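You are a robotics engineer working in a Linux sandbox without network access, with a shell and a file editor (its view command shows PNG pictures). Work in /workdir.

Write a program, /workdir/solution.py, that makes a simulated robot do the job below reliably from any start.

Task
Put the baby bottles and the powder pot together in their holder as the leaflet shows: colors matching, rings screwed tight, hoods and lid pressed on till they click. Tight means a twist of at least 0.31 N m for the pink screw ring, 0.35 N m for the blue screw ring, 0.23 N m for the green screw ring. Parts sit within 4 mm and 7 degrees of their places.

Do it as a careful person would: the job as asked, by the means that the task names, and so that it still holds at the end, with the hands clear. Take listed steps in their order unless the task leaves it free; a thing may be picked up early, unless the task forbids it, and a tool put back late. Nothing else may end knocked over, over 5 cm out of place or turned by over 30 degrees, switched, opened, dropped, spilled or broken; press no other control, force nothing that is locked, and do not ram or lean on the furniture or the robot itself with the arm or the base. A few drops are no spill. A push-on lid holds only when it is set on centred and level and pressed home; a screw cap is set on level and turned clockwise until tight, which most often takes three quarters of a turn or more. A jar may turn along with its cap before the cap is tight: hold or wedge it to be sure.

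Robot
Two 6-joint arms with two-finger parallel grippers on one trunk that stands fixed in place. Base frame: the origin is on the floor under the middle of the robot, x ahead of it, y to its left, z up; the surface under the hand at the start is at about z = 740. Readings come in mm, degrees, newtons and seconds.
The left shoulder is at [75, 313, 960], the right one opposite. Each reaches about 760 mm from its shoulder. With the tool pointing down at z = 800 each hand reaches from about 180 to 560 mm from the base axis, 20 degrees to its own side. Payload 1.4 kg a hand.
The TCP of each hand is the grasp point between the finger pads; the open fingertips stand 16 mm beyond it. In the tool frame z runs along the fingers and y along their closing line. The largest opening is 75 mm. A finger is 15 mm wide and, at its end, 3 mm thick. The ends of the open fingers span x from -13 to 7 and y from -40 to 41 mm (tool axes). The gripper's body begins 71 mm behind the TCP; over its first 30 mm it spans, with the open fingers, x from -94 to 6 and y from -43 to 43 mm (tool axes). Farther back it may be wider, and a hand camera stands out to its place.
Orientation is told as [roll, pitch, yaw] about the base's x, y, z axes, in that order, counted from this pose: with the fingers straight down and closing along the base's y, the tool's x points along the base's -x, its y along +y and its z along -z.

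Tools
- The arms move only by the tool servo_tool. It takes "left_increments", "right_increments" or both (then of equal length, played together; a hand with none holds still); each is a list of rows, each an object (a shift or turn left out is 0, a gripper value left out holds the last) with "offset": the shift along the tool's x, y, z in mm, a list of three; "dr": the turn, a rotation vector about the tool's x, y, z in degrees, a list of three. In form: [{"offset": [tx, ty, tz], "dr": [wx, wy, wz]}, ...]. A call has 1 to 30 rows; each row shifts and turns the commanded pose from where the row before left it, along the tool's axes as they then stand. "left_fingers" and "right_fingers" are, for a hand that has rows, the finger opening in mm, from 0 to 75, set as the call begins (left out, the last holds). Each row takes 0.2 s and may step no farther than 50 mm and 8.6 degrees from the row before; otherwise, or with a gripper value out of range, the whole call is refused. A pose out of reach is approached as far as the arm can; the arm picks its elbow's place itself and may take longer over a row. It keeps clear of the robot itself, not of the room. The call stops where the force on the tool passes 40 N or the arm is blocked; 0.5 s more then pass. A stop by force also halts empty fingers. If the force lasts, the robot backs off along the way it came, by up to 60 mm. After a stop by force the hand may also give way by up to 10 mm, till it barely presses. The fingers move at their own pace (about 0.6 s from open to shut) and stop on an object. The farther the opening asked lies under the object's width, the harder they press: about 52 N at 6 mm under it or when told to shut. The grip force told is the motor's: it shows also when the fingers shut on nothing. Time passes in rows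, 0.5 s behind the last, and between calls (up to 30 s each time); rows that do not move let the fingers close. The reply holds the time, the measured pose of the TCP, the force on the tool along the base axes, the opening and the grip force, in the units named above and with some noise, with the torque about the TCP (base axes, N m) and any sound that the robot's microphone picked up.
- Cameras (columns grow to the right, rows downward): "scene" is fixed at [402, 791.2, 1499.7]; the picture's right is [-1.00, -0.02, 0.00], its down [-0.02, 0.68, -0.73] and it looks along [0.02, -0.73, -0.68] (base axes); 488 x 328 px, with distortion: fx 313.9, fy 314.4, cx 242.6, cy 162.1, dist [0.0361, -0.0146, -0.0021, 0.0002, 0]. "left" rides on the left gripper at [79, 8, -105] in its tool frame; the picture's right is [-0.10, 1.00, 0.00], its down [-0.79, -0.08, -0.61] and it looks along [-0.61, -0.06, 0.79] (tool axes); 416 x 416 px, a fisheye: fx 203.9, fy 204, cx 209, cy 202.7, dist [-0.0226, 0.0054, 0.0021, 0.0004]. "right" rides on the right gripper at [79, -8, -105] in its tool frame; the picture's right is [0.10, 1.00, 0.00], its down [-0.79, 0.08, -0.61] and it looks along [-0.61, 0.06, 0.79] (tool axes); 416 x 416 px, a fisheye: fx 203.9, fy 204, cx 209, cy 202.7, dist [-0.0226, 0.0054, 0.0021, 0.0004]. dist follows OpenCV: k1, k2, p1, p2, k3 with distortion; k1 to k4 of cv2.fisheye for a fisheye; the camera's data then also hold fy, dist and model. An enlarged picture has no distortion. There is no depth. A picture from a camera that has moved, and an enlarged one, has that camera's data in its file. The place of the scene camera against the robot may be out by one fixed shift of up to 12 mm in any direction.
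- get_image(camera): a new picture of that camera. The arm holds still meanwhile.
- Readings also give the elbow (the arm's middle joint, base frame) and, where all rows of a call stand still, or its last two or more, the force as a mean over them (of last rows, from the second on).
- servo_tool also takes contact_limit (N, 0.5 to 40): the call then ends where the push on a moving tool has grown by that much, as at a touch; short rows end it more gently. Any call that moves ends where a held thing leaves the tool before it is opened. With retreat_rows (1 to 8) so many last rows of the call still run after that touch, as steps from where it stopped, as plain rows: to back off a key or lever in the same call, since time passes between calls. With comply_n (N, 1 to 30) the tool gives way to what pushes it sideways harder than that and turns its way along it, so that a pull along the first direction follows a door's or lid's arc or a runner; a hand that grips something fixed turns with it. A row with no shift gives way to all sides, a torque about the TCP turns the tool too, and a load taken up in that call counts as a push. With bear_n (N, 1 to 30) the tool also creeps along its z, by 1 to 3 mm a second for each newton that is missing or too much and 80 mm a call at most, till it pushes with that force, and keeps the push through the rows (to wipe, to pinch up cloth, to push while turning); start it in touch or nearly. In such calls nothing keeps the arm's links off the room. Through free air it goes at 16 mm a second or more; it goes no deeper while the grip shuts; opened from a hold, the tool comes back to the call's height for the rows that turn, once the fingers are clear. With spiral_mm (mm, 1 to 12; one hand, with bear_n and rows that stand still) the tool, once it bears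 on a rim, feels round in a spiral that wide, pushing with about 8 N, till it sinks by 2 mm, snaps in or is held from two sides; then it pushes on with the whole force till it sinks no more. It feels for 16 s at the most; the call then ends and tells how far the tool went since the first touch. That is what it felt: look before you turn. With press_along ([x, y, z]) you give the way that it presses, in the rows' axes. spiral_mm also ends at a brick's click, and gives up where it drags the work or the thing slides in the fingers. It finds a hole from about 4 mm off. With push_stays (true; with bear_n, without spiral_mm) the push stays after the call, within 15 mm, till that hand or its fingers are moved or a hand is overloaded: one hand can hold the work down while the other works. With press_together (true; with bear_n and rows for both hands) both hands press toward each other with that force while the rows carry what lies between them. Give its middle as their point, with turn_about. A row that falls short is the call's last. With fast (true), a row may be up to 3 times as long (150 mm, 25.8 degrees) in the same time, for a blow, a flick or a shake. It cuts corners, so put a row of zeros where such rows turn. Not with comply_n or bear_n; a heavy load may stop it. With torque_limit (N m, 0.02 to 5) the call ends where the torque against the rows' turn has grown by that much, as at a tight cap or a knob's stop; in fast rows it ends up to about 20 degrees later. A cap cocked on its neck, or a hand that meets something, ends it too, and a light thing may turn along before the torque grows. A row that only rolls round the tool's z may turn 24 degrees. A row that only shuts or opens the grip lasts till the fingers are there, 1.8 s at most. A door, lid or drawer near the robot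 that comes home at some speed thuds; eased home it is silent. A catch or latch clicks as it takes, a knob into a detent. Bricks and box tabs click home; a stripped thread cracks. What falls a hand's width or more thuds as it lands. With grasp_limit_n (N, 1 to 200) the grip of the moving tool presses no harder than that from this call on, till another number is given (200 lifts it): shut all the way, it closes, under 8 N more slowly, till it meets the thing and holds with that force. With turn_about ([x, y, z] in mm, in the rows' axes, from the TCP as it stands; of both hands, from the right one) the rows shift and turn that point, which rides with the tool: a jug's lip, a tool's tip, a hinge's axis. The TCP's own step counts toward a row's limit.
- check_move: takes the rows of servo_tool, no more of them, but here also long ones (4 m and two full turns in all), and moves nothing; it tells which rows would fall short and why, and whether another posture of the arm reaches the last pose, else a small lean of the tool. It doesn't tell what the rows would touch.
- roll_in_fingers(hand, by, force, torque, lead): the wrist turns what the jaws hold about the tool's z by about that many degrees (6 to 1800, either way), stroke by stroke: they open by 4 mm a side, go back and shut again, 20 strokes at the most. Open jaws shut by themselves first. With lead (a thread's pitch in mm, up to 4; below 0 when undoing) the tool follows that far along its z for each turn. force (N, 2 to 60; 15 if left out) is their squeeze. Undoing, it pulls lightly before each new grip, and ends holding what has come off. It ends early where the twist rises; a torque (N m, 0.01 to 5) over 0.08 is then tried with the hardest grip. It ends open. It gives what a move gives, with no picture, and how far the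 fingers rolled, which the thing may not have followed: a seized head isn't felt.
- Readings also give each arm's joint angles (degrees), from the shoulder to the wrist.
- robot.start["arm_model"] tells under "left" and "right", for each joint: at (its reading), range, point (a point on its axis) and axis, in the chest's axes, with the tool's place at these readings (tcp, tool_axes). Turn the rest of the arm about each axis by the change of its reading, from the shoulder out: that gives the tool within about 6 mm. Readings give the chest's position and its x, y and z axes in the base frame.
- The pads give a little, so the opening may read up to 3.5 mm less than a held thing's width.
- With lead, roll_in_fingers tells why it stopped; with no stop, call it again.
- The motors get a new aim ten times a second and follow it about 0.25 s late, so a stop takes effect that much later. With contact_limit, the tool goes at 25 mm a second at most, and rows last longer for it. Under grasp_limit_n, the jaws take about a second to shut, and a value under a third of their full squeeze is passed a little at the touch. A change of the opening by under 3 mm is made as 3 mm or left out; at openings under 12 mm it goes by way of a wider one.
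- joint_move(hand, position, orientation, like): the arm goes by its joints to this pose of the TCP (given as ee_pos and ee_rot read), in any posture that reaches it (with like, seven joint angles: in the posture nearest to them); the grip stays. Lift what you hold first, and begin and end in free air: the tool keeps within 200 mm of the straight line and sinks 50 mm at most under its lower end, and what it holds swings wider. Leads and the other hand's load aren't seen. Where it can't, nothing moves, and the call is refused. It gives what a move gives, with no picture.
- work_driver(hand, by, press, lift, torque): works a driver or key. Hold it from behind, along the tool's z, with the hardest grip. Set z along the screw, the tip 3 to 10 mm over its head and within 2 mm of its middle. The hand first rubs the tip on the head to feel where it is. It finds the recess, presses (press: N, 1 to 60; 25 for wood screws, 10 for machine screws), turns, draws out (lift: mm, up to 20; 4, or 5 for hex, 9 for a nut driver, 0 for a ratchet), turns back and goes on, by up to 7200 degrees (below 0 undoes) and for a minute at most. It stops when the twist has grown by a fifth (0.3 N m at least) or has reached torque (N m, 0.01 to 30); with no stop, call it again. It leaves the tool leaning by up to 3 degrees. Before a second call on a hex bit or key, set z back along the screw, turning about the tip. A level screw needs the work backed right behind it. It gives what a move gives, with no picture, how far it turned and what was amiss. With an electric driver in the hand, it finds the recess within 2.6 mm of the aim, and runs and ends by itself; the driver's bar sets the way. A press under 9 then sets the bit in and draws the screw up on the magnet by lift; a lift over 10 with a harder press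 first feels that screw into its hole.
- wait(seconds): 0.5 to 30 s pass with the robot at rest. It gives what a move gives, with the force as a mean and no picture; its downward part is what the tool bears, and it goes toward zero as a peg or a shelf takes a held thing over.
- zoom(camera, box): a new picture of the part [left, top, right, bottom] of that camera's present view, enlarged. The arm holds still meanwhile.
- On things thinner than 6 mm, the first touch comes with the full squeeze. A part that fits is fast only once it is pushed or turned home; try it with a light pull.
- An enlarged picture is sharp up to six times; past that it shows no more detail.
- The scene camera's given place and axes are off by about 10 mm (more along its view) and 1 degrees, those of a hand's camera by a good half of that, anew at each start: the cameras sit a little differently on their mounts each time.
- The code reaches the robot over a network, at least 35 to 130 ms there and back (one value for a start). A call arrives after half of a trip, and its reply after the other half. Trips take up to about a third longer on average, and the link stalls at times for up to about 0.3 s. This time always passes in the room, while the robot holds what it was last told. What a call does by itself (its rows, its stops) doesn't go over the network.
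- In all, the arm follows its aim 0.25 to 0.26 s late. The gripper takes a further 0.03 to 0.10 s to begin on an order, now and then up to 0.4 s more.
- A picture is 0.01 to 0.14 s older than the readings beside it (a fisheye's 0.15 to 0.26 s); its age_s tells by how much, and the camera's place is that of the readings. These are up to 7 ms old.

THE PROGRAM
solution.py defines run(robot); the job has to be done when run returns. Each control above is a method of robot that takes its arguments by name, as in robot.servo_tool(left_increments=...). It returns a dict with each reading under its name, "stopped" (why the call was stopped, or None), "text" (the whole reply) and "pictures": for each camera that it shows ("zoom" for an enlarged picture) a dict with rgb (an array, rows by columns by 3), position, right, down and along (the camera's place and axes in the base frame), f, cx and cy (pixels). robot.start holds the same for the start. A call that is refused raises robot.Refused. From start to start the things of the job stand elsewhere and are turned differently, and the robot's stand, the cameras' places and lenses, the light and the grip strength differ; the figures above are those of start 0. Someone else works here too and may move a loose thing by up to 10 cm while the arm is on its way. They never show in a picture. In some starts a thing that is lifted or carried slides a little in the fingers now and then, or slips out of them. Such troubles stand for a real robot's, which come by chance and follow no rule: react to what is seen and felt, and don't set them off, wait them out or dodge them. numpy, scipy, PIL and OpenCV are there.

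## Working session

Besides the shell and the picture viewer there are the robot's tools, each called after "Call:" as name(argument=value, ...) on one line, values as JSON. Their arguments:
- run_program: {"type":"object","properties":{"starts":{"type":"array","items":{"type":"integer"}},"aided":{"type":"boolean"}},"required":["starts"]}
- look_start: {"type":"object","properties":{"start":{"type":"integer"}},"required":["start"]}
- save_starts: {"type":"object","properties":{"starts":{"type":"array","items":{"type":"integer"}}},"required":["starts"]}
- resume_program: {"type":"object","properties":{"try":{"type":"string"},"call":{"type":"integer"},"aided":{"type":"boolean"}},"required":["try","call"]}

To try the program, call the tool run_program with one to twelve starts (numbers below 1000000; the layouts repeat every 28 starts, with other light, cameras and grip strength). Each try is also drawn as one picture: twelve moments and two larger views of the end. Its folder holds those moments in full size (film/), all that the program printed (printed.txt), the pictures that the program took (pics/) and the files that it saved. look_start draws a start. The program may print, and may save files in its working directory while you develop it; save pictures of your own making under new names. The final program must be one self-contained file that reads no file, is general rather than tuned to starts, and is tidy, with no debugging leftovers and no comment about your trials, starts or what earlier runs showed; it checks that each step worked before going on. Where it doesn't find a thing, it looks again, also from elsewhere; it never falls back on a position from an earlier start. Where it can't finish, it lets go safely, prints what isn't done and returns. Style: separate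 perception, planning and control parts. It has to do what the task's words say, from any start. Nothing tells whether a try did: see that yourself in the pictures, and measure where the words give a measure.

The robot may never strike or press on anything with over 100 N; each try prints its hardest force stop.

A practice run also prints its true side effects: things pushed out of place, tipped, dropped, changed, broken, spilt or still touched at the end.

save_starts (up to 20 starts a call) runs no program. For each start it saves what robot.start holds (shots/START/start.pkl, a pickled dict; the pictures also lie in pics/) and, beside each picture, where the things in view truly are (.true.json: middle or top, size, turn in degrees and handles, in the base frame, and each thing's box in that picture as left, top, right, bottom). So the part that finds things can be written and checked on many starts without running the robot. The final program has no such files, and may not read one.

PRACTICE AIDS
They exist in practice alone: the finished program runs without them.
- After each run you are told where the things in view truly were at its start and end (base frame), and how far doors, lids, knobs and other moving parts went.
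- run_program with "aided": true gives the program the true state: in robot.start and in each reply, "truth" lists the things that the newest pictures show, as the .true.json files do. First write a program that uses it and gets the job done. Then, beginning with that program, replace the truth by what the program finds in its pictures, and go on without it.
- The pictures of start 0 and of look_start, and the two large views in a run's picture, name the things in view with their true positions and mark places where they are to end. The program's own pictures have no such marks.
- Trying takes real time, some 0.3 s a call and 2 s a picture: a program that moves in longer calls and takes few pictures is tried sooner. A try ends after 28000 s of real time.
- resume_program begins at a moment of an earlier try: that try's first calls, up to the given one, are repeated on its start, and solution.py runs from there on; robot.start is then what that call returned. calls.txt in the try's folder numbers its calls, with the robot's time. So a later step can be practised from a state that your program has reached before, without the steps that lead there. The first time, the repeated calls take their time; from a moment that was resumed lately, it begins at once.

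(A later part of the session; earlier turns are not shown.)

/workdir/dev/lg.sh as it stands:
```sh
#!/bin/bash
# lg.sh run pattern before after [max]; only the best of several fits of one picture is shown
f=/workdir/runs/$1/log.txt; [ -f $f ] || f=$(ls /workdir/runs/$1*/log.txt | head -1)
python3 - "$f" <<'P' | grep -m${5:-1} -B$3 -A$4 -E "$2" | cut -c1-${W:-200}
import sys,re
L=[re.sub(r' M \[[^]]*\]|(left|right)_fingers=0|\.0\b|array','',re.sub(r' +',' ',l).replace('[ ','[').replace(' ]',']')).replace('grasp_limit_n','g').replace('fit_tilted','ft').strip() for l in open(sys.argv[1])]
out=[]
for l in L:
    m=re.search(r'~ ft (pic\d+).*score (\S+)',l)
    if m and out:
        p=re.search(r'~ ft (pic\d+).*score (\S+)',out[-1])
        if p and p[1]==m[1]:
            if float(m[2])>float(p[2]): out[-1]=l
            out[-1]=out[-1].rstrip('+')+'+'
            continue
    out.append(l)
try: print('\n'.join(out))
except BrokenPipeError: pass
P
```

```bash
cd /workdir && W=165 dev/lg.sh 043_start3 "MISHAP it does not sit right" 26 5 2>/dev/null; echo; W=165 dev/lg.sh 043_start5 "MISHAP" 14 6 2>/dev/null
```

```text
517 #301 ~ ft pic95 amber teat@[303. -61.8 875.7]/1 d[-0.9 1. -0.9] score 0.84 [rubber teat [311, -61, 883] yaw 169 tilt 0 z[865, 901]]
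517 #301 === step, cpu 110
517 #301 take R Carry(right amber teat@[612.1 -87.4 748.]/0 lean 33 -> seat [305. 17. 873.] lean 33 cost 4.4)
526.5 #305 ~ judge pic97 Sight 0.89 amber teat@[600.1 -86.3 752.7]/0 d[-12. 1.1 4.7] [rubber teat [605, -86, 758] yaw 21 tilt 0 z[740, 776]]
531.5 #308 centre [-2.2 0.9 0.6] -> [0.5 1.1 4.4] 2
534.8 #309 . r 6 g=8  T[593.9 -86.2 763.1] yaw -10 lean 32 F [0.25, 0.21, -0.06] w 25.6
536.4 #310 take -> True
536.4 #310 seat R blue well@[304.8 17.4 768.]/0
536.4 #310 sight_seat R blue well@[304.8 17.4 768.]/0
539.5 #312 look_at_held R
539.5 #313 ~ ft pic99 amber teat@[366.6 16.1 905.5]/6 d[9.8 -0.6 -9.1] score 0.59 [rubber teat [366, 18, 922] yaw 34 tilt 1 z[904, 940]]+
539.5 #313 look_at_held -> None inside [1.6 1.1 31.4] axis [-60. -0. -80.]
539.5 #314 ~ fit_parts pic100 ['bottle', 'vent'] Fit q0.65 s0.79 d[-1.4 0.6 2.3]
539.5 #314 ~ overlap vent 0.84
539.5 #314 sight_seat -> (T[286.7 16.8 893.3] yaw 0 lean 37, [304.4 17.9 867.3])
539.5 #314 lower_on R T[286.7 16.8 893.3] yaw 0 lean 37 [304.4 17.9 867.3]
548.2 #319 centre [-1.5 2.5 -13.6] -> [0.1 -0.5 -13.5] 3
549.9 #320 . r 5 contact_limit=16 T[287.3 16. 894.3] yaw 0 lean 37 F [0.1, 0, 1.6] w 25.4
549.9 #320 look_at_held R
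549.9 #321 ~ ft pic101 amber teat@[306.5 17.6 875.5]/1 d[1.6 0.5 -0.7] score 0.52 [rubber teat [302, 17, 893] yaw 45 tilt 6 z[872, 913]]+
549.9 #321 look_at_held -> None inside [0.6 1.6 33.1] axis [-58. -0. -81.]
549.9 #321 lower_on -> True
549.9 #321 lowered [2.3 -0.2 0.2]
551.6 #322 . r 2 right_fingers=44 T[287.3 16.2 893.8] yaw 0 lean 37 F [0.18, -0.46, 1.42] w 44.4 thud, thud
553.2 #323 inspect R amber teat@[305.8 17.3 873.]/0 [304.4 17.9 867.3]
553.2 #324 ~ ft pic102 amber teat@[304.2 18.1 873.]/5 d[-0.2 0.2 -2.3] score 0.00 [vent tube [310, 18, 825] yaw -84 tilt 0 z[775, 875]]+
553.2 #324 MISHAP it does not sit right
553.2 #324 MISHAP it does not sit right
553.2 #324 let_go
553.2 #324 === step, cpu 118
553.2 #324 look_round
599.8 #357 ~ review pic103 moved ['blue hood [-8. -7. 0.]'] gone ['amber teat']

120 #68 ~ ft pic29 green bottle@[431.7 227.3 864.6]/1 d[0.3 -0.6 0.6] score 0.93 [green baby bottle [431, 225, 840] yaw -7 tilt 0 z[784, 896]]
120 #68 look_at_held -> None inside [5.8 -0.7 78.5] axis [-8. 1. -100.]
124.8 #71 . l 4 bear_n=4 T[432.4 227.6 819.] yaw -60 lean 5 F [-0.56, 0.5, 4.05] w 50.7
128.5 #74 === step, cpu 56
128.5 #74 take R Carry(right green well@[473.8 -119.4 768.]/0 lean 12 -> rest [367. 60. 768.] lean 12 cost 0.4)
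139.6 #79 ~ review pic30 moved ['pink well [59. -1. 0.]', 'blue well [59. -1. 0.]', 'green well [58. 0. 0.]', 'yellow well [58. 1. 0.]'] gone []
139.6 #79 take -> False
139.6 #79 === step, cpu 57
139.6 #79 take R Carry(right green well@[532.3 -119.4 768.]/0 lean 10 -> rest [367. 60. 768.] lean 10 cost 0.5)
143 #83 ~ fit_parts pic32 ['well'] Fit q0.85 s1.00 d[-0.6 0.9 -1.]
143 #83 ~ judge pic32 Sight 0.87 green well@[532.3 -119. 767.]/0 d[-0.6 0.9 -1.] [bottle holder [571, -123, 757] yaw -177 tilt 0 z[740, 774]]
145.4 #84 centre [0.5 0.1 -3.2] -> [0.5 0.1 -3.2] 0
147.4 #85 . r 6 g=59  T[532.5 -119.9 770.6] yaw 92 lean 10 F [-3.33, -1.34, 1.59] w 63.7
149.1 #86 SHORT {'right': ([-0. , 1.3, 2.3, -0.4, 0.1, -0.1])} {'right': ([21.9, 65.8, 44.4, 70.9, 80.8, -73.6])}
149.1 #86 MISHAP the right arm was stopped
149.1 #86 let_go
149.1 #86 put_away R
154.4 #90 . r 4 bear_n=4 T[528.4 -120.2 771.7] yaw 92 lean 10 F [-1.44, -0.36, 0.03] w 63.7
159.8 #94 === step, cpu 58
159.8 #94 look_round
207 #127 ~ review pic34 moved ['teal vent [-2. 10. 0.]'] gone []
```

```bash
cd /workdir && ls && wc -l src/*.py exp/z_log.py exp/zz.py && cat dev/build.sh && cat exp/zz.py && cat exp/z_log.py
```

```text
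bak
dev
exp
pics
runs
shots
solution.py
src
src_old
start0
view
   206 src/a_geometry.py
   260 src/b_models.py
   296 src/c_vision.py
    93 src/d_calibration.py
   208 src/e_search.py
   119 src/f_room.py
   133 src/g_closeup.py
   486 src/h_plan.py
   203 src/i_control.py
   571 src/j_job.py
   131 exp/z_log.py
    25 exp/zz.py
  2731 total
#!/bin/bash
# usage: build.sh [extra files]
cd /workdir; cat src/[a-y]_*.py "$@" > solution.py; python3 -c "import ast;ast.parse(open('solution.py').read())" && wc -l solution.py

def yaws(job, arm, tag, colour):
    T=job.body.call('get_image',camera='scene').get('truth')
    if not T: return
    d={t['name']:t for t in T}
    r,b,H=d.get(colour+' screw ring'),d.get(colour+' baby bottle'),d.get('bottle holder')
    s = 'TRUE %s' % tag
    if r and b: s+=' ring %s tilt %s/%s rel %s' % (r['centre'],r['tilt'],b['tilt'],(b['yaw']-r['yaw'])%360)
    elif r: s+=' ring %s tilt %s yaw %s' % (r['centre'],r['tilt'],r['yaw'])
    if H: s+=' holder %s yaw %s tilt %s' % (H['centre'],H['yaw'],H['tilt'])
    log(s)
_tw = Job.twist
def _twist(self, arm, ring, *a):
    _S['colour']=ring.colour; log('wedge dir %.0f' % wrap(heading(np.cross(a[0],Z))-heading(ring.well.pose[:3,0])), _fmt(arm.tool))
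    if AIDED: yaws(self, arm, 'before', ring.colour)
    r = _tw(self, arm, ring, *a)
    if AIDED: yaws(self, arm, 'after', ring.colour)
    return r
Job.twist = _twist
_tq = Arm.torque
def _torque(self, axis):
    r=_tq(self, axis); log('torque %.2f'%r, 'F', self.body.reply.get(self.hand+'_mean force'), 'tilt %.1f'%angle_between(self.tool[:3,:3]@axis,Z))
    if AIDED: yaws(_S['job'], self, '', _S['colour'])
    return r
Arm.torque=_torque


# ---------------------------------------------------------------- development log
import pickle, time as _time, functools, traceback, os, copy
np.set_printoptions(precision=1, suppress=True, linewidth=220)
_LOG = open('log.txt', 'w'); _PICS = open('looks.pkl', 'wb'); _S = dict(calls=0, job=None, depth=0, pics=0, truth=None)
def log(*a):
    j = _S['job']; t = j.body.reply['time'] if j else 0
    print('%6.1f #%d' % (t, _S['calls']), '  ' * _S['depth'], *a, file=_LOG, flush=True)
def _lean(T): return int(round(np.degrees(np.arcsin(-T[2, 0]))))
def _fmt(v):
    if isinstance(v, Part): return '%s@%s/%.0f' % (v.name, v.centre.round(1), angle_between(v.axis, Z))
    if isinstance(v, Arm): return v.hand[0].upper()
    if isinstance(v, Carry): return 'Carry(%s %s%s lean %d -> %s %s lean %d cost %.1f)' % (v.hand, _fmt(v.part), '' if v.handling is HANDLING[v.part.kind] else ' SPARE', _lean(v.part.frame @ v.grasp), 'seat' if v.goal.well else 'rest', v.goal.centre.round(), _lean(v.end), v.cost)
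    if isinstance(v, np.ndarray) and v.shape == (4, 4): return 'T%s yaw %d lean %d' % (v[:3, 3].round(1), heading(-v[:3, 0]), _lean(v))
    if isinstance(v, np.ndarray): return str(v.round(1)) if v.size < 7 else 'arr%s' % (v.shape,)
    if isinstance(v, (tuple, list)): return '(' + ', '.join(_fmt(x) for x in v[:5]) + ')'
    if isinstance(v, float): return '%.2f' % v
    if isinstance(v, Picture): return 'pic%d' % getattr(v, 'number', -1)
    if isinstance(v, Fit): return 'Fit q%.2f s%.2f' % (v.quality, v.share)
    if isinstance(v, Sighting): return 'Sight %.2f %s' % (v.score, _fmt(v.part))
    return str(v)[:60]
def _wrap(cls, name, after=None):
    f = getattr(cls, name)
    @functools.wraps(f)
    def g(self, *a, **k):
        log(name, *[_fmt(x) for x in a]); _S['depth'] += 1
        try: r = f(self, *a, **k)
        except Mishap as e: log('MISHAP', e); raise
        finally: _S['depth'] -= 1
        extra = after(self, *a) if after else ''
        if r is not None or extra: log(' ', name, '->', _fmt(r), extra or '')
        return r
    setattr(cls, name, g)
def _true(point, n=1):
    T = _S['truth'] or []
    T = sorted(T, key=lambda t: length(np.array(t['centre']) - point))[:n]
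    return ' '.join('[%s %s yaw %s tilt %s z%s]' % (t['name'], t['centre'], t['yaw'], t['tilt'], t['foot_top_z']) for t in T)
_call = Body.call
def _logged_call(self, control, ways=None, **k):
    r = _call(self, control, ways, **k); _S['calls'] += 1
    if r.get('truth'): _S['truth'] = r['truth']
    if control == 'servo_tool':
        special = {x: (v if isinstance(v, bool) else np.round(v, 2)) for x, v in k.items() if not x.endswith(('increments','along'))}
        for h in SIDE:
            if h + '_increments' in k and (r['stopped'] or r.get('heard') or set(special) - {'left_fingers', 'right_fingers'}):
                a = self.arms[h]
                log('.', h[0], len(k[h + '_increments']), ' '.join('%s=%s' % x for x in special.items()), _fmt(a.tool), 'F', r.get(h + '_mean force', r[h + '_ft_force']), 'M', r[h + '_ft_torque'], 'w', a.opening, r.get('heard') or '', (r['stopped'] or '')[:70],
                    {x: v for x, v in r.items() if not x.startswith(('left', 'right', 'chest', 'stop')) and x not in ('stopped', 'text', 'time', 'truth', 'pictures', 'heard')} or '')
    return r
Body.call = _logged_call
_pinit = Picture.__init__
def _logged_picture(self, data, arm):
    _pinit(self, data, arm); j = _S['job']; self.number = _S['pics']; _S['pics'] += 1
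    d = dict(data); d['rgb'] = cv2.imencode('.png', data['rgb'])[1]
    parts = [(p.kind, p.colour, p.pose, j.parts.index(p.well) if p.well else None) for p in j.parts] if j else []
    pickle.dump(dict(n=self.number, data=d, hand=arm.hand, q=arm.q, slack=arm.slack, w=arm.opening, model=dict(arm.model.__dict__), parts=parts, truth=_S['truth'], held=j.parts.index(j.hold.part) if j and j.hold else None), _PICS); _PICS.flush()
Picture.__init__ = _logged_picture
def _wrapf(name, show):
    f = globals()[name]
    def g(*a, **k):
        r = f(*a, **k); s = show(r, *a)
        if s: log('~', name, s)
        return r
    globals()[name] = g
_wrapf('fit_tilted', lambda r, pic, part, *a: '%s %s d%s score %.2f %s' % (_fmt(pic), _fmt(r[0]), (r[0].centre - part.centre).round(1), r[1], _true(r[0].centre)))
_wrapf('overlap', lambda r, pic, part, *a: part.well is not None and not pic.lens.fisheye and _S['job'].hold is not None and '%s %.2f' % (part.kind, r))
_wrapf('judge', lambda r, pic, part, *a: not pic.lens.fisheye and '%s %s d%s %s' % (_fmt(pic), _fmt(r), (r.part.centre - part.centre).round(1), _true(r.part.centre)))
_wrapf('fit_parts', lambda r, pic, parts, *a: not pic.lens.fisheye and (len(parts) > 1 or parts[0].kind == 'well' or tuple(a[1]) == (10, 10, 2.0)) and _S['job'] and _S['job'].planner and '%s %s %s d%s' % (_fmt(pic), [p.kind for p in parts], _fmt(r), (apply(r.motion, parts[-1].centre) - parts[-1].centre).round(1)))
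_review = review
def review(picture, parts, carried):
    before = [p.centre for p in parts]; gone = _review(picture, parts, carried)
    moved = ['%s %s' % (p.name, (p.centre - b).round()) for p, b in zip(parts, before) if length(p.centre - b) > 9]
    if moved or gone: log('~ review', _fmt(picture), 'moved', moved, 'gone', [p.name for p in gone])
    return gone
for _n in ('take_stock', 'look_round', 'take', 'relay', 'seat', 'sight_seat', 'press', 'tighten', 'screw', 'twist', 'press_home', 'let_go', 'lower_on', 'inspect', 'put_away', 'put_aside', 'put_down_here'):
    _wrap(Job, _n)
_wrap(Job, 'look_at_held', lambda j, arm: 'inside %s axis %s' % (j.hold.inside[:3, 3].round(1), (100 * j.hold.inside[:3, 2]).round()))
_lo = Job.lower_on
def _lower(self, arm, end, seat):
    r = _lo(self, arm, end, seat); log('  lowered', ((arm.tool @ self.hold.inside)[:3, 3] - seat).round(1)); return r
Job.lower_on = _lower
_mv = Body.move
def _move(self, routes, *a, **k):
    r = _mv(self, routes, *a, **k)
    if r == FELL_SHORT: log('SHORT', {h: (self.arms[h].q - routes[h][-1]).round(1) for h in routes}, {h: self.arms[h].q for h in routes})
    return r
Body.move = _move
_centre = Arm.centre
def _logged_centre(self, point, target, within):
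    a = (target - apply(self.tool, point)).round(1); c = _S['calls']; _centre(self, point, target, within)
    log('centre', a, '->', (target - apply(self.tool, point)).round(1), _S['calls'] - c)
Arm.centre = _logged_centre
_step = Job.step
def _logged_step(self):
    state = {k: v for k, v in self.__dict__.items() if k not in ('body', 'arms')}
    arms = {h: {k: v for k, v in a.__dict__.items() if k != 'body'} for h, a in self.arms.items()}
    def plain(o):
        return o
    if not os.path.exists('room.pkl'): pickle.dump(self.planner.room.__dict__, open('room.pkl', 'wb'))
    P = self.parts
    pickle.dump(dict(parts=[(p.kind, p.colour, p.pose, P.index(p.well) if p.well else None, p in self.fast, self.hops[p]) for p in P], front=self.planner.front,
                     failures=dict(self.failures), surveys=self.surveys, unsure=self.unsure, holder_set=self.holder_set,
                     arms={h: dict(model=dict(a.model.__dict__), lens=dict(a.lens.__dict__), q=a.q, slack=a.slack, droop=a.droop, trail=a.trail) for h, a in self.arms.items()}),
                open('state_%d.pkl' % _S['calls'], 'wb'))
    log('=== step, cpu %.0f' % _time.process_time())
    if STOP_AT and STOP_AT(self): return False
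    return _step(self)
Job.step = _logged_step
STOP_AT = lambda job: sum(job.failures.values()) > 7; RESUME = None; AIDED = True
def _resumed(robot, folder, call):
    st = pickle.load(open(f'{folder}/state_{call}.pkl', 'rb')); first = robot.start
    start = pickle.load(open('/workdir/shots/0/start.pkl', 'rb'))
    robot.start = dict(robot.wait(seconds=0.5), pictures=start['pictures']); job = Job(robot); _S['calls'] = call + 1
    for h, a in job.arms.items():
        d = st['arms'][h]; a.model.__dict__.update(d['model']); a.lens.__dict__.update(d['lens']); a.slack, a.droop, a.trail = d['slack'], d['droop'], d['trail']
    job.parts[:] = [Part(*p[:3]) for p in st['parts']]
    for p, (_, _, _, w, fast, hops) in zip(job.parts, st['parts']):
        p.well = None if w is None else job.parts[w]; job.hops[p] = hops
        if fast: job.fast.add(p)
    room = Room.__new__(Room); room.__dict__ = pickle.load(open(f'{folder}/room.pkl', 'rb'))
    job.planner = Planner({h: a.model for h, a in job.arms.items()}, room, job.parts); job.planner.front = st['front']
    job.surveys, job.unsure, job.holder_set = st['surveys'], st['unsure'], st['holder_set']
    job.take_stock = lambda: None
    return job
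def run(robot):
    job = _resumed(robot, *RESUME) if RESUME else Job(robot); _S['job'] = job
    try: job.assemble()
    except Mishap as mishap: print(f"Stopping: {mishap}")
    except Exception: traceback.print_exc(file=_LOG); _LOG.flush(); print(traceback.format_exc()[-900:])
    job.report(); print('time %.0f calls %d cpu %.0f' % (job.body.reply['time'], _S['calls'], _time.process_time()))
```

```bash
cd /workdir && cat src/j_job.py
```

```text
# =============================================================================
# The job
# =============================================================================

# Where a hand looks from in a survey: its bearing and reach from the arm's base, its height, lean and roll.
SURVEY = ((0, 260, 1000, 8, 0), (20, 250, 1000, 8, 70), (35, 300, 1015, 14, 0), (22, 470, 1025, 24, -70),
          (15, 470, 1025, 24, 80), (0, 460, 1025, 20, 0), (-15, 470, 1025, 24, -80), (-22, 470, 1025, 24, 70),
          (-35, 300, 1015, 14, 0), (-20, 250, 1000, 8, -70))
FINGER_REGION = [95, 115, 325, 345]
TIGHT = {"pink": 0.31, "blue": 0.35, "green": 0.23}
TORQUE_MARGIN = 0.3   # a ring gives a little after it is let go
THREAD = 860.0   # how far a ring is turned to be sure that it is down
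PUSH_ON = ("hood", "lid")
ATTEMPTS = 5
MOST_STEPS = 110


def survey_joints(hand, bearing, reach, height, lean, roll):
    position = flat(arm_base(hand)) + reach * direction(bearing) + height * Z
    return inverse_kinematics(hand, pose(position, tool_rotation(bearing, lean) @ about(2, roll)))


def parking_pose(hand):
    return pose([230.0, 470.0 * SIDE[hand], 1000.0], tool_rotation(35.0 * SIDE[hand], 0.0))


def attempt(action, *arguments):
    try:
        action(*arguments)
    except Mishap as mishap:
        print(f"{action.__name__.replace('_', ' ')}: {mishap}")


class Job:
    """Takes the leaflet's steps one by one, and looks at or feels the outcome of each.

    fast holds the feeders that are tight and the hoods and lid that have clicked. unsure is set when things
    may lie elsewhere than is known; doubted are parts that may no longer be on their stacks.
    """

    def __init__(self, robot):
        self.body = Body(robot)
        self.arms = self.body.arms
        self.parts, self.doubted, self.fast = [], [], set()
        self.planner = self.hold = None
        self.failures, self.hops = Counter(), Counter()
        self.surveys, self.unsure, self.holder_set = 0, False, False

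    @property
    def missing(self):
        return lacking(self.parts, self.planner.stacks if self.planner else STACKS)

    # ----- Looking -----

    def fit_cameras(self):
        """Finds how the cameras sit on the hands, from pictures of the fingers."""
        self.body.move({hand: [survey_joints(hand, *SURVEY[0])] for hand in SIDE})
        shots = {hand: [] for hand in SIDE}
        for opening in (WIDEST, 24.0):
            self.body.play(dict.fromkeys(SIDE, 3 * [pose()]), left_fingers=opening, right_fingers=opening)
            for hand, arm in self.arms.items():
                shots[hand].append((arm.enlarged(FINGER_REGION), arm.opening))
        for hand, arm in self.arms.items():
            arm.model.mount = fit_mount(arm.model.mount, shots[hand])

    def survey(self):
        """Wide pictures of the whole table, from other places each time."""
        pictures, swing, way = [], 5.0 * (self.surveys % 3 - 3 * (self.surveys % 3 == 2)), (-1) ** self.surveys
        self.surveys += 1
        for bearing, reach, height, lean, roll in SURVEY:
            routes = {hand: [survey_joints(hand, bearing + swing, reach, height, lean, way * roll)] for hand in SIDE}
            if self.body.move(routes, left_fingers=4, right_fingers=4) not in (None, FELL_SHORT):
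                raise Mishap("an arm was stopped while looking round")
            pictures += [arm.picture() for arm in self.arms.values()]
        return pictures

    def take_stock(self):
        pictures = [Picture(self.body.reply["pictures"][hand], arm) for hand, arm in self.arms.items()]
        self.fit_cameras()
        for picture in pictures:
            picture.locate()
        while self.missing and self.surveys < 2 or not self.parts and self.surveys < 4:
            pictures += self.survey()
            found = take_stock(pictures)
            self.parts[:] = found if any(part.kind == "well" for part in found) else []
        if not self.parts:
            raise Mishap("the holder was not found")
        for part in self.parts:
            part.pose = grounded(part)
        models = {hand: arm.model for hand, arm in self.arms.items()}
        self.planner = Planner(models, Room(pictures, self.parts), self.parts)

    def look_round(self):
        """Looks over the whole table again for parts that have moved or fallen."""
        for arm in self.arms.values():
            self.park(arm)
        pictures = self.survey()
        for picture in pictures:
            review(picture, self.parts, [])
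        for part in [p for p in self.parts if p.loose]:
            if len(cross_check(pictures, [part], self.planner.others(part))) < 2:
                self.parts.remove(part)
        known = [part for part in self.parts if part not in self.doubted]
        for part in seek(pictures, lacking(known, self.planner.stacks), known, True):
            if any(length(flat(p.centre - part.centre)) < 20 for p in self.doubted):
                continue
            if (part.kind, part.colour) not in self.missing:
                self.parts.remove(next(p for p in self.doubted if p.name == part.name and p in self.parts))
            self.parts.append(part.at(grounded(part)))
        self.unsure, self.doubted = False, []

    def glance(self, arm):
        """Follows what has moved within the hand's view; tells how far the holder has."""
        carried = self.carried()
        before = np.array([well.foot for well in self.planner.wells])
        review(arm.picture(), self.parts, carried)
        moved = length(np.array([well.foot for well in self.planner.wells]) - before).max()
        self.holder_set &= moved < 30
        return moved

    def carried(self):
        """The parts in the hand, with their poses brought up to date."""
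        if self.hold is None:
            return []
        load = self.planner.moving_with(self.hold.part)
        shift_all(load, self.arms[self.hold.hand].tool @ self.hold.inside @ inverse(self.hold.part.pose))
        return load

    def look_at(self, arm, part):
        """The part as it is seen from close by."""
        sighting = judge(arm.close_up([part], 16), part, 12.0, self.planner.others(part), 2.0)
        if sighting.score < 0.35:
            self.unsure = True
            raise Mishap("it is not where it was seen before")
        return sighting.part

    def look_at_held(self, arm):
        hold = self.hold
        self.carried()
        found, score = fit_held(arm.close_up([hold.part], 12), hold.part, self.planner.others(hold.part))
        if score > 0.3:
            hold.inside = inverse(arm.tool) @ found.pose

    def look_at_stack(self, arm, stack):
        """Where a stack's foot would be under its top, as that is seen from close by; None if it is not seen."""
        self.carried()
        bare = stack[-1].kind in ("well", "bottle")
        shown = stack if bare else stack[1:]
        picture, others = arm.close_up(shown, 12), self.planner.others(*shown)
        fit = fit_parts(picture, shown, 10.0, (10, 10, 2.0), 0.0 if bare else (1.5, 1.5, 0), others)
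        top = shown[-1].at(fit.motion @ shown[-1].pose)
        there = fit.quality > 0.25 and (bare or overlap(picture, top, others) > 0.3)
        return stack[0].foot + top.centre - shown[-1].centre if there else None

    def doubt(self, stack):
        self.unsure, self.doubted = True, stack[1:]
        return Mishap(f"the {stack[-1].name} is not where it was seen before")

    # ----- Moving -----

    def park(self, arm):
        if length((arm.tool - parking_pose(arm.hand))[:3, 3]) > 25:
            self.follow(arm, parking_pose(arm.hand), arm.opening)

    def travel(self, arm, tool, opening=None):
        """Takes the tool through the air to a pose, with the other arm out of the way."""
        for other in self.arms.values():
            if other is not arm:
                self.park(other)
        self.follow(arm, tool, opening)

    def follow(self, arm, tool, opening):
        hold = self.hold if self.hold and self.hold.hand == arm.hand else None
        obstacles = self.planner.others(*self.carried()) if hold else self.parts
        level = hold and hold.part.kind != "vent" and min(hold.part.axis[2], (tool @ hold.inside)[2, 2]) > 0.9
        upright = hold.inside[:3, 2] if level else None
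        route = self.planner.route(arm.hand, arm.q, arm.model.joints(tool), max(opening or 0, arm.opening), obstacles,
                                   hold.skin if hold else np.zeros((0, 3)), upright)
        fingers = {} if hold else {arm.hand + "_fingers": float(np.clip(opening, 0, WIDEST))}
        self.check(arm, arm.move(route, 30.0 if hold else 42.0, **fingers))

    def check(self, arm, stopped=None):
        """Makes sure that a move has met nothing and that the hand still holds what it held."""
        if self.hold and self.hold.hand == arm.hand and arm.opening < 0.5 * self.hold.handling.width:
            self.carried()
            self.hold.part.pose = self.hold.origin
            self.hold, self.unsure = None, True
            raise Mishap("it slipped out of the fingers")
        if stopped:
            self.unsure = True
            raise Mishap(f"the {arm.hand} arm was stopped")

    def rise(self, arm, height, **options):
        """Takes the tool straight up or down, as far as the arm reaches."""
        tools = shifted(arm.tool, np.linspace(0, height, 6)[:, None] * Z)
        reached = np.flatnonzero(joint_room(arm.model.joints(tools)) > -1)
        if len(reached) and reached[-1]:
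            stopped = arm.line(tools[reached[-1]], **options)
            self.check(arm, None if options else stopped)

    def release(self, arm, height):
        opening = self.hold.handling.opening
        self.hold = None
        arm.open(opening)
        self.rise(arm, height)

    # ----- Taking and setting down -----

    def take(self, arm, carry):
        """Grips a part and lifts it. Tells False, with nothing touched, if things have moved since the plan."""
        part, handling, height = carry.part, carry.handling, approach_height(carry.part)
        planned = part.frame @ carry.grasp
        self.travel(arm, shifted(planned, height * Z), handling.opening)
        self.glance(arm)
        if length((part.frame @ carry.grasp - planned)[:3, 3]) > 30:
            return False
        seen = self.look_at(arm, part)
        shift_all(self.planner.moving_with(part), grounded(seen) @ inverse(part.pose))
        if not self.planner.still_fits(carry):
            return False
        tool = seen.frame @ carry.grasp
        self.check(arm, arm.line(shifted(tool, 0.7 * height * Z), tool, speed=14.0))
        if length((arm.tool - tool)[:3, 3]) > 7:
            raise Mishap("the hand does not get to it")
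        arm.centre(np.zeros(3), tool[:3, 3], 1.8)
        arm.shut(handling.force)
        if abs(arm.opening - handling.width) > (8 if part.shape.soft else 4):
            arm.open(handling.opening)
            self.rise(arm, height)
            raise Mishap("the fingers did not get hold of it")
        inside = inverse(arm.tool) @ seen.frame
        inside = shifted(inside, -(inverse(arm.tool) @ tool)[1, 3] * Y)
        self.hold, part.well = Hold(arm.hand, part, handling, inside, inside, part.pose), None
        self.rise(arm, height)
        return True

    def lay_down(self, arm, end):
        """Puts what the hand holds on the table."""
        hold = self.hold
        self.check(arm, arm.line(shifted(end, 25 * Z), shifted(end, 2.5 * Z), speed=12.0))
        if hold.handling.force > 24:
            arm.bear(4, 4 * [pose()])
        rest = hold.part.at(arm.tool @ hold.inside)
        rest.pose = shifted(rest.frame, (TABLE - rest.at(rest.frame).skin[:, 2].min()) * Z)
        shift_all(self.carried(), rest.pose @ inverse(hold.part.pose))
        self.release(arm, approach_height(rest))

    def relay(self, arm, goal):
        """Brings what the hand holds to a resting place."""
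        for look in (True, False):
            end = self.planner.stance(self.hold, goal, arm.tool)
            if end is None:
                raise Mishap("there is no room to put it down")
            if look:
                self.travel(arm, shifted(end, 45 * Z))
                self.glance(arm)
                if goal.kind != "well":
                    self.look_at_held(arm)
        self.travel(arm, shifted(end, 40 * Z))
        self.lay_down(arm, end)

    def seat_stance(self, arm, well):
        end = self.planner.stance(self.hold, self.hold.part.seated(well), arm.tool)
        if end is None:
            raise Mishap("its place can't be reached")
        return end

    def sight_seat(self, arm, well):
        """Looks at the held part and at its stack; tells the tool's pose at the seat and the seat's place."""
        hold, stack, tried = self.hold, self.planner.stack(well), []
        for _ in range(4):
            hover = shifted(self.seat_stance(arm, well), hold.handling.lift * Z)
            tried.append(self.planner.viewpoint(hold, hover, stack[-1], tried))
            self.travel(arm, tried[-1])
            if self.glance(arm) > 25:
                continue
            self.look_at_held(arm)
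            foot = self.look_at_stack(arm, stack)
            if foot is not None:
                end = shifted(self.seat_stance(arm, well), foot - well.foot)
                return end, apply(end, hold.inside[:3, 3])
        raise self.doubt(stack)

    def lower_on(self, arm, end, seat):
        """Lowers the held part onto its seat; tells if it has got there."""
        hold, handling, kind = self.hold, self.hold.handling, self.hold.part.kind
        self.travel(arm, shifted(end, handling.lift * Z))
        self.check(arm, arm.line(shifted(end, handling.gate * Z), speed=10.0))
        arm.centre(apply(hold.inside, hold.part.shape.centre * (kind == "vent")), seat, 1.0)
        touch = kind not in ("vent", "teat")
        arm.line(shifted(end, (1.0 + touch) * Z), speed=6.0, contact_limit=16)
        self.check(arm)
        if touch:
            arm.bear(5, 6 * [pose()])
            if (arm.tool @ hold.inside)[2, 3] > seat[2] + 4:
                arm.bear(8, 4 * [pose()], spiral_mm=4)
        else:
            self.look_at_held(arm)
        there = arm.tool @ hold.inside
        return there[2, 3] - seat[2] < handling.leeway and angle_between(there[:3, 2], Z) < 12

    def clicked(self, heard):
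        """Whether there has been a click since that many sounds were heard."""
        return any("snap" in sound or "click" in sound for sound in self.body.sounds[heard:])

    def press(self, arm, heard):
        """Presses down ever harder, till there is a click; tells if there was one."""
        for force in (16, 24, 30, 30):
            if not self.clicked(heard):
                arm.bear(force, 9 * [pose()])
        return self.clicked(heard)

    def seat(self, arm, well):
        """Sets what the hand holds in its place, and presses it home if it is a hood or the lid."""
        part, lift, heard = self.hold.part, self.hold.handling.lift, len(self.body.sounds)
        for _ in range(3):
            end, seat = self.sight_seat(arm, well)
            if self.lower_on(arm, end, seat) or part.kind in PUSH_ON and self.clicked(heard):
                break
            self.rise(arm, lift)
        else:
            raise Mishap("it does not go into its place")
        if part.kind in PUSH_ON and self.press(arm, heard):
            self.fast.add(part)
        part.pose, part.well = part.seated(well).pose, well
        self.release(arm, max(lift, 50.0))
        if part.kind not in PUSH_ON or part not in self.fast:
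            self.inspect(arm, part, seat - HANDLING["vent"].early * (part.kind == "vent") * Z)

    def inspect(self, arm, part, seat):
        """Makes sure that a part sits on its seat; one that does not counts as loose again."""
        expected = part.at(pose(seat))
        found, score = fit_seated(arm.close_up([expected], 16), expected, self.planner.others(part))
        miss = (found.centre - expected.centre) / (2.0 if part.kind == "vent" else 1.0)
        askew = angle_between(found.axis, Z) > (16 if part.kind == "vent" else 8)
        high = miss[2] > HANDLING[part.kind].leeway + 2 and part.kind != "ring"   # screwing will show that
        if score > 0.35 and length(flat(miss)) < 6 and not high and not askew:
            return
        self.hops[part] += 1
        part.pose, part.well = shifted(found.pose, flat(part.foot - seat)), None
        self.unsure |= score < 0.35
        raise Mishap("it does not sit right")

    def carry(self, carry):
        arm = self.arms[carry.hand]
        if not self.take(arm, carry):
            self.failures[carry.part.name] += 0.4
        elif carry.goal.well:
            self.seat(arm, carry.goal.well)
        else:
            self.hops[carry.part] += 1
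            self.relay(arm, carry.goal)
            self.holder_set |= carry.part.kind == "well"

    # ----- Screwing and pressing -----

    def screw(self, arm, stroke):
        """One stroke: grips the ring and turns it under a push."""
        arm.shut(HANDLING["ring"].force)
        steps, _ = arm.steps(arm.model.joints(stroke[1:]), 47.0)
        self.check(arm, arm.bear(16, 4 * [pose()] + steps))
        arm.open(HANDLING["ring"].opening)

    def screw_down(self, ring):
        """Turns a ring till the bottle turns along in its well; from then on the stack is one feeder."""
        hand, stroke = self.planner.stroke(ring)
        arm, handling, stack = self.arms[hand], HANDLING["ring"], self.planner.stack(ring.well)
        self.travel(arm, shifted(stroke[0], handling.lift * Z), handling.opening)
        if self.glance(arm) > 20:
            return
        seen, score = fit_tilted(arm.close_up([ring], 12), ring.at(shifted(ring.pose, 4 * Z)),
                                 self.planner.others(ring), 10.0, (10, 10, 3), 0.0)
        if score < 0.35:
            raise self.doubt(stack)
        stroke = shifted(self.planner.stroke(ring, [hand])[1], flat(seen.foot - ring.foot))
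        self.travel(arm, shifted(stroke[0], handling.lift * Z), handling.opening)
        self.check(arm, arm.line(stroke[0], speed=14.0))
        for count in range(int(np.ceil(THREAD / (10 * len(stroke) - 10)))):
            if count:
                self.check(arm, arm.move(arm.model.joints(stroke[::-1]), 47.0))
            self.screw(arm, stroke)
        self.rise(arm, handling.lift)
        self.parts[:] = self.planner.others(*stack[1:]) + [Part("feeder", ring.colour, pose()).seated(ring.well)]
        self.planner.stacks[ring.colour] = ("feeder", "hood")

    def steady(self, helper, grip):
        """The second hand looks at the feeder that the first one holds, and grips its body."""
        feeder, = self.carried()
        self.check(helper, helper.line(grip @ pose(-60 * Z), speed=20.0))
        seen, score = fit_tilted(helper.close_up([feeder], 12), feeder, self.planner.others(feeder), 14.0, 8, 2.0)
        if score < 0.3:
            raise Mishap("the second hand does not see it")
        grip = shifted(grip, apply(seen.pose, STEADYING.height * Z) - apply(grip, STEADYING.depth * Z))
        self.check(helper, helper.line(grip @ pose(-40 * Z), grip, speed=10.0))
        helper.centre(np.zeros(3), grip[:3, 3], 1.8)
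        helper.shut(STEADYING.force)
        if abs(helper.opening - STEADYING.width) > 4:
            raise Mishap("the second hand did not get hold of it")

    def twist(self, arm):
        """Turns the ring of a steadied feeder, stroke by stroke, till that takes the torque asked for."""
        hold = self.hold
        stroke = arm.tool @ hold.inside @ pose(rotation=about(2, np.linspace(0, -TWIST, 9))) @ inverse(hold.inside)
        route = arm.model.joints(stroke)
        route = route[:np.argmin(np.r_[joint_room(route) > -1, False])]
        for count in range(10 * (len(route) > 2)):
            if count:
                arm.open(hold.handling.opening)
                arm.move(route[::-1], 40.0)
                arm.shut(hold.handling.force)
            stopped = arm.move(route[1:], 19.0, torque_limit=TIGHT[hold.part.colour] + TORQUE_MARGIN)
            if "torque" in (stopped or ""):
                return True
            self.check(arm, stopped not in (None, FELL_SHORT))
        return False

    def tighten(self, feeder):
        """Lifts a feeder out of its well, tightens its ring between both hands and puts it back."""
        well, carry = feeder.well, self.planner.lifting(feeder)
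        arm, helper = self.arms[carry.hand], self.arms[OTHER[carry.hand]]
        if carry.part is not feeder:
            return self.carry(carry)
        if not self.take(arm, carry):
            raise Mishap("it has moved")
        self.look_at_held(arm)
        tool, grip = self.planner.meeting(self.hold)
        self.travel(arm, tool)
        self.look_at_held(arm)
        self.follow(helper, grip @ pose(-STAND_OFF * Z), WIDEST)
        try:
            self.steady(helper, grip)
            if self.twist(arm):
                self.fast.add(feeder)
        finally:
            helper.open(WIDEST)
            helper.line(grip @ pose(-STAND_OFF * Z), speed=20.0)
        self.seat(arm, well)
        if feeder not in self.fast:
            raise Mishap("it does not get tight")

    def press_home(self, part):
        """Presses on the top of a hood or lid that has not clicked yet; if that fails, it is to be set on anew."""
        hand, tool = self.planner.touch(part)
        arm, heard = self.arms[hand], len(self.body.sounds)
        self.travel(arm, shifted(tool, 40 * Z), 0.0)
        if self.glance(arm) > 20:
            return
        seat = self.look_at_stack(arm, [part.well, part])
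        if seat is None:
            raise self.doubt([part.well, part])
        tool = shifted(self.planner.touch(part)[1], flat(seat - part.well.foot))
        self.check(arm, arm.line(shifted(tool, 6 * Z), speed=12.0))
        clicked = self.press(arm, heard)
        self.rise(arm, 40.0)
        if not clicked:
            part.well = None
            raise Mishap("it does not click")
        self.fast.add(part)

    # ----- The steps in their order -----

    def done(self, part):
        return not part.loose and (part in self.fast or part.kind not in PUSH_ON + ("ring", "feeder"))

    def next_part(self):
        """The first part in the leaflet's order that is not done and whose stack is ready for it."""
        ready = []
        for part in self.parts:
            if self.done(part) or self.failures[part.name] >= ATTEMPTS * (2 if part.kind in ("vent", "teat") else 1):
                continue
            well = part.well or self.planner.well_for(part)
            below = [p for p in self.planner.stack(well)[1:] if p is not part and self.done(p)]
            if len(below) == self.planner.stacks[well.colour].index(part.kind):
                ready.append(part)
        return min(ready, default=None,
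                   key=lambda p: (STEPS.index(p.kind), p.loose, -self.hops[p], strain(p.centre).min()))

    def prepare(self):
        """The carry that has to come before the holder is filled, if there is one."""
        if any(part.well for part in self.parts) or self.failures["holder"] >= ATTEMPTS:
            self.planner.site = self.planner.wells
            return None
        carry = None if self.holder_set else self.planner.holder_carry()
        if carry is None:
            self.holder_set, self.planner.site = True, self.planner.wells
        return carry or self.planner.rescue()

    def step(self):
        """Takes the next step; tells False when there is none left."""
        name = "holder"
        for arm in self.arms.values():
            arm.command = None
        try:
            if self.unsure:
                self.look_round()
            carry = self.prepare()
            if carry is None:
                part = self.next_part()
                if part is None:
                    self.unsure = bool(self.missing) and self.surveys < 6
                    return self.unsure
                name = part.name
                if not part.loose:
                    {"ring": self.screw_down, "feeder": self.tighten}.get(part.kind, self.press_home)(part)
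                    return True
                carry = self.planner.next_carry(part, self.hops[part])
            self.carry(carry)
        except Mishap as mishap:
            print(f"{name}: {mishap}")
            self.failures[name] += 1
            self.let_go()
        return True

    def put_away(self, arm):
        end = self.planner.refuge(self.hold, arm.tool)
        if end is None:
            raise Mishap("there is no room to put it down")
        self.travel(arm, shifted(end, 40 * Z))
        self.lay_down(arm, end)

    def put_aside(self, arm):
        """Takes what the hand holds, as it hangs there, over a free place and lowers it."""
        self.carried()
        for ways in itertools.islice(self.planner.resting_places(self.hold.part), 40):
            tool = shifted(arm.tool, flat(ways[0].centre - self.hold.part.centre)) if ways else None
            if ways and joint_room(arm.model.joints(tool)) > 5:
                self.travel(arm, tool)
                break
        self.put_down_here(arm)

    def put_down_here(self, arm):
        """Lowers what the hand holds till it touches something."""
        self.rise(arm, TABLE - min(part.skin[:, 2].min() for part in self.carried()), contact_limit=8)
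        self.unsure = True
        self.release(arm, 60.0)

    def withdraw(self, arm):
        self.hold = None
        if arm.tool[2, 3] < TABLE + 190:
            if arm.reading("grasp_force") > 2:
                arm.open(min(arm.opening + 14, WIDEST))
            self.rise(arm, 55.0)

    def let_go(self):
        """Puts down whatever a hand holds and takes the hands clear of the parts."""
        for remedy in (self.put_away, self.put_aside, self.put_down_here):
            if self.hold:
                attempt(remedy, self.arms[self.hold.hand])
        for arm in self.arms.values():
            attempt(self.withdraw, arm)

    def assemble(self):
        self.take_stock()
        for _ in range(MOST_STEPS):
            if not self.step():
                break
        for arm in self.arms.values():
            attempt(self.park, arm)

    def report(self):
        undone = [f"{colour} {kind} (not found)" for kind, colour in self.missing]
        undone += [part.name for part in self.parts if not self.done(part)]
        print("Not done: " + ", ".join(undone) if undone else "All parts are in their places, tight and clicked.")


def run(robot):
    job = Job(robot)
    attempt(job.assemble)
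    job.report()
```

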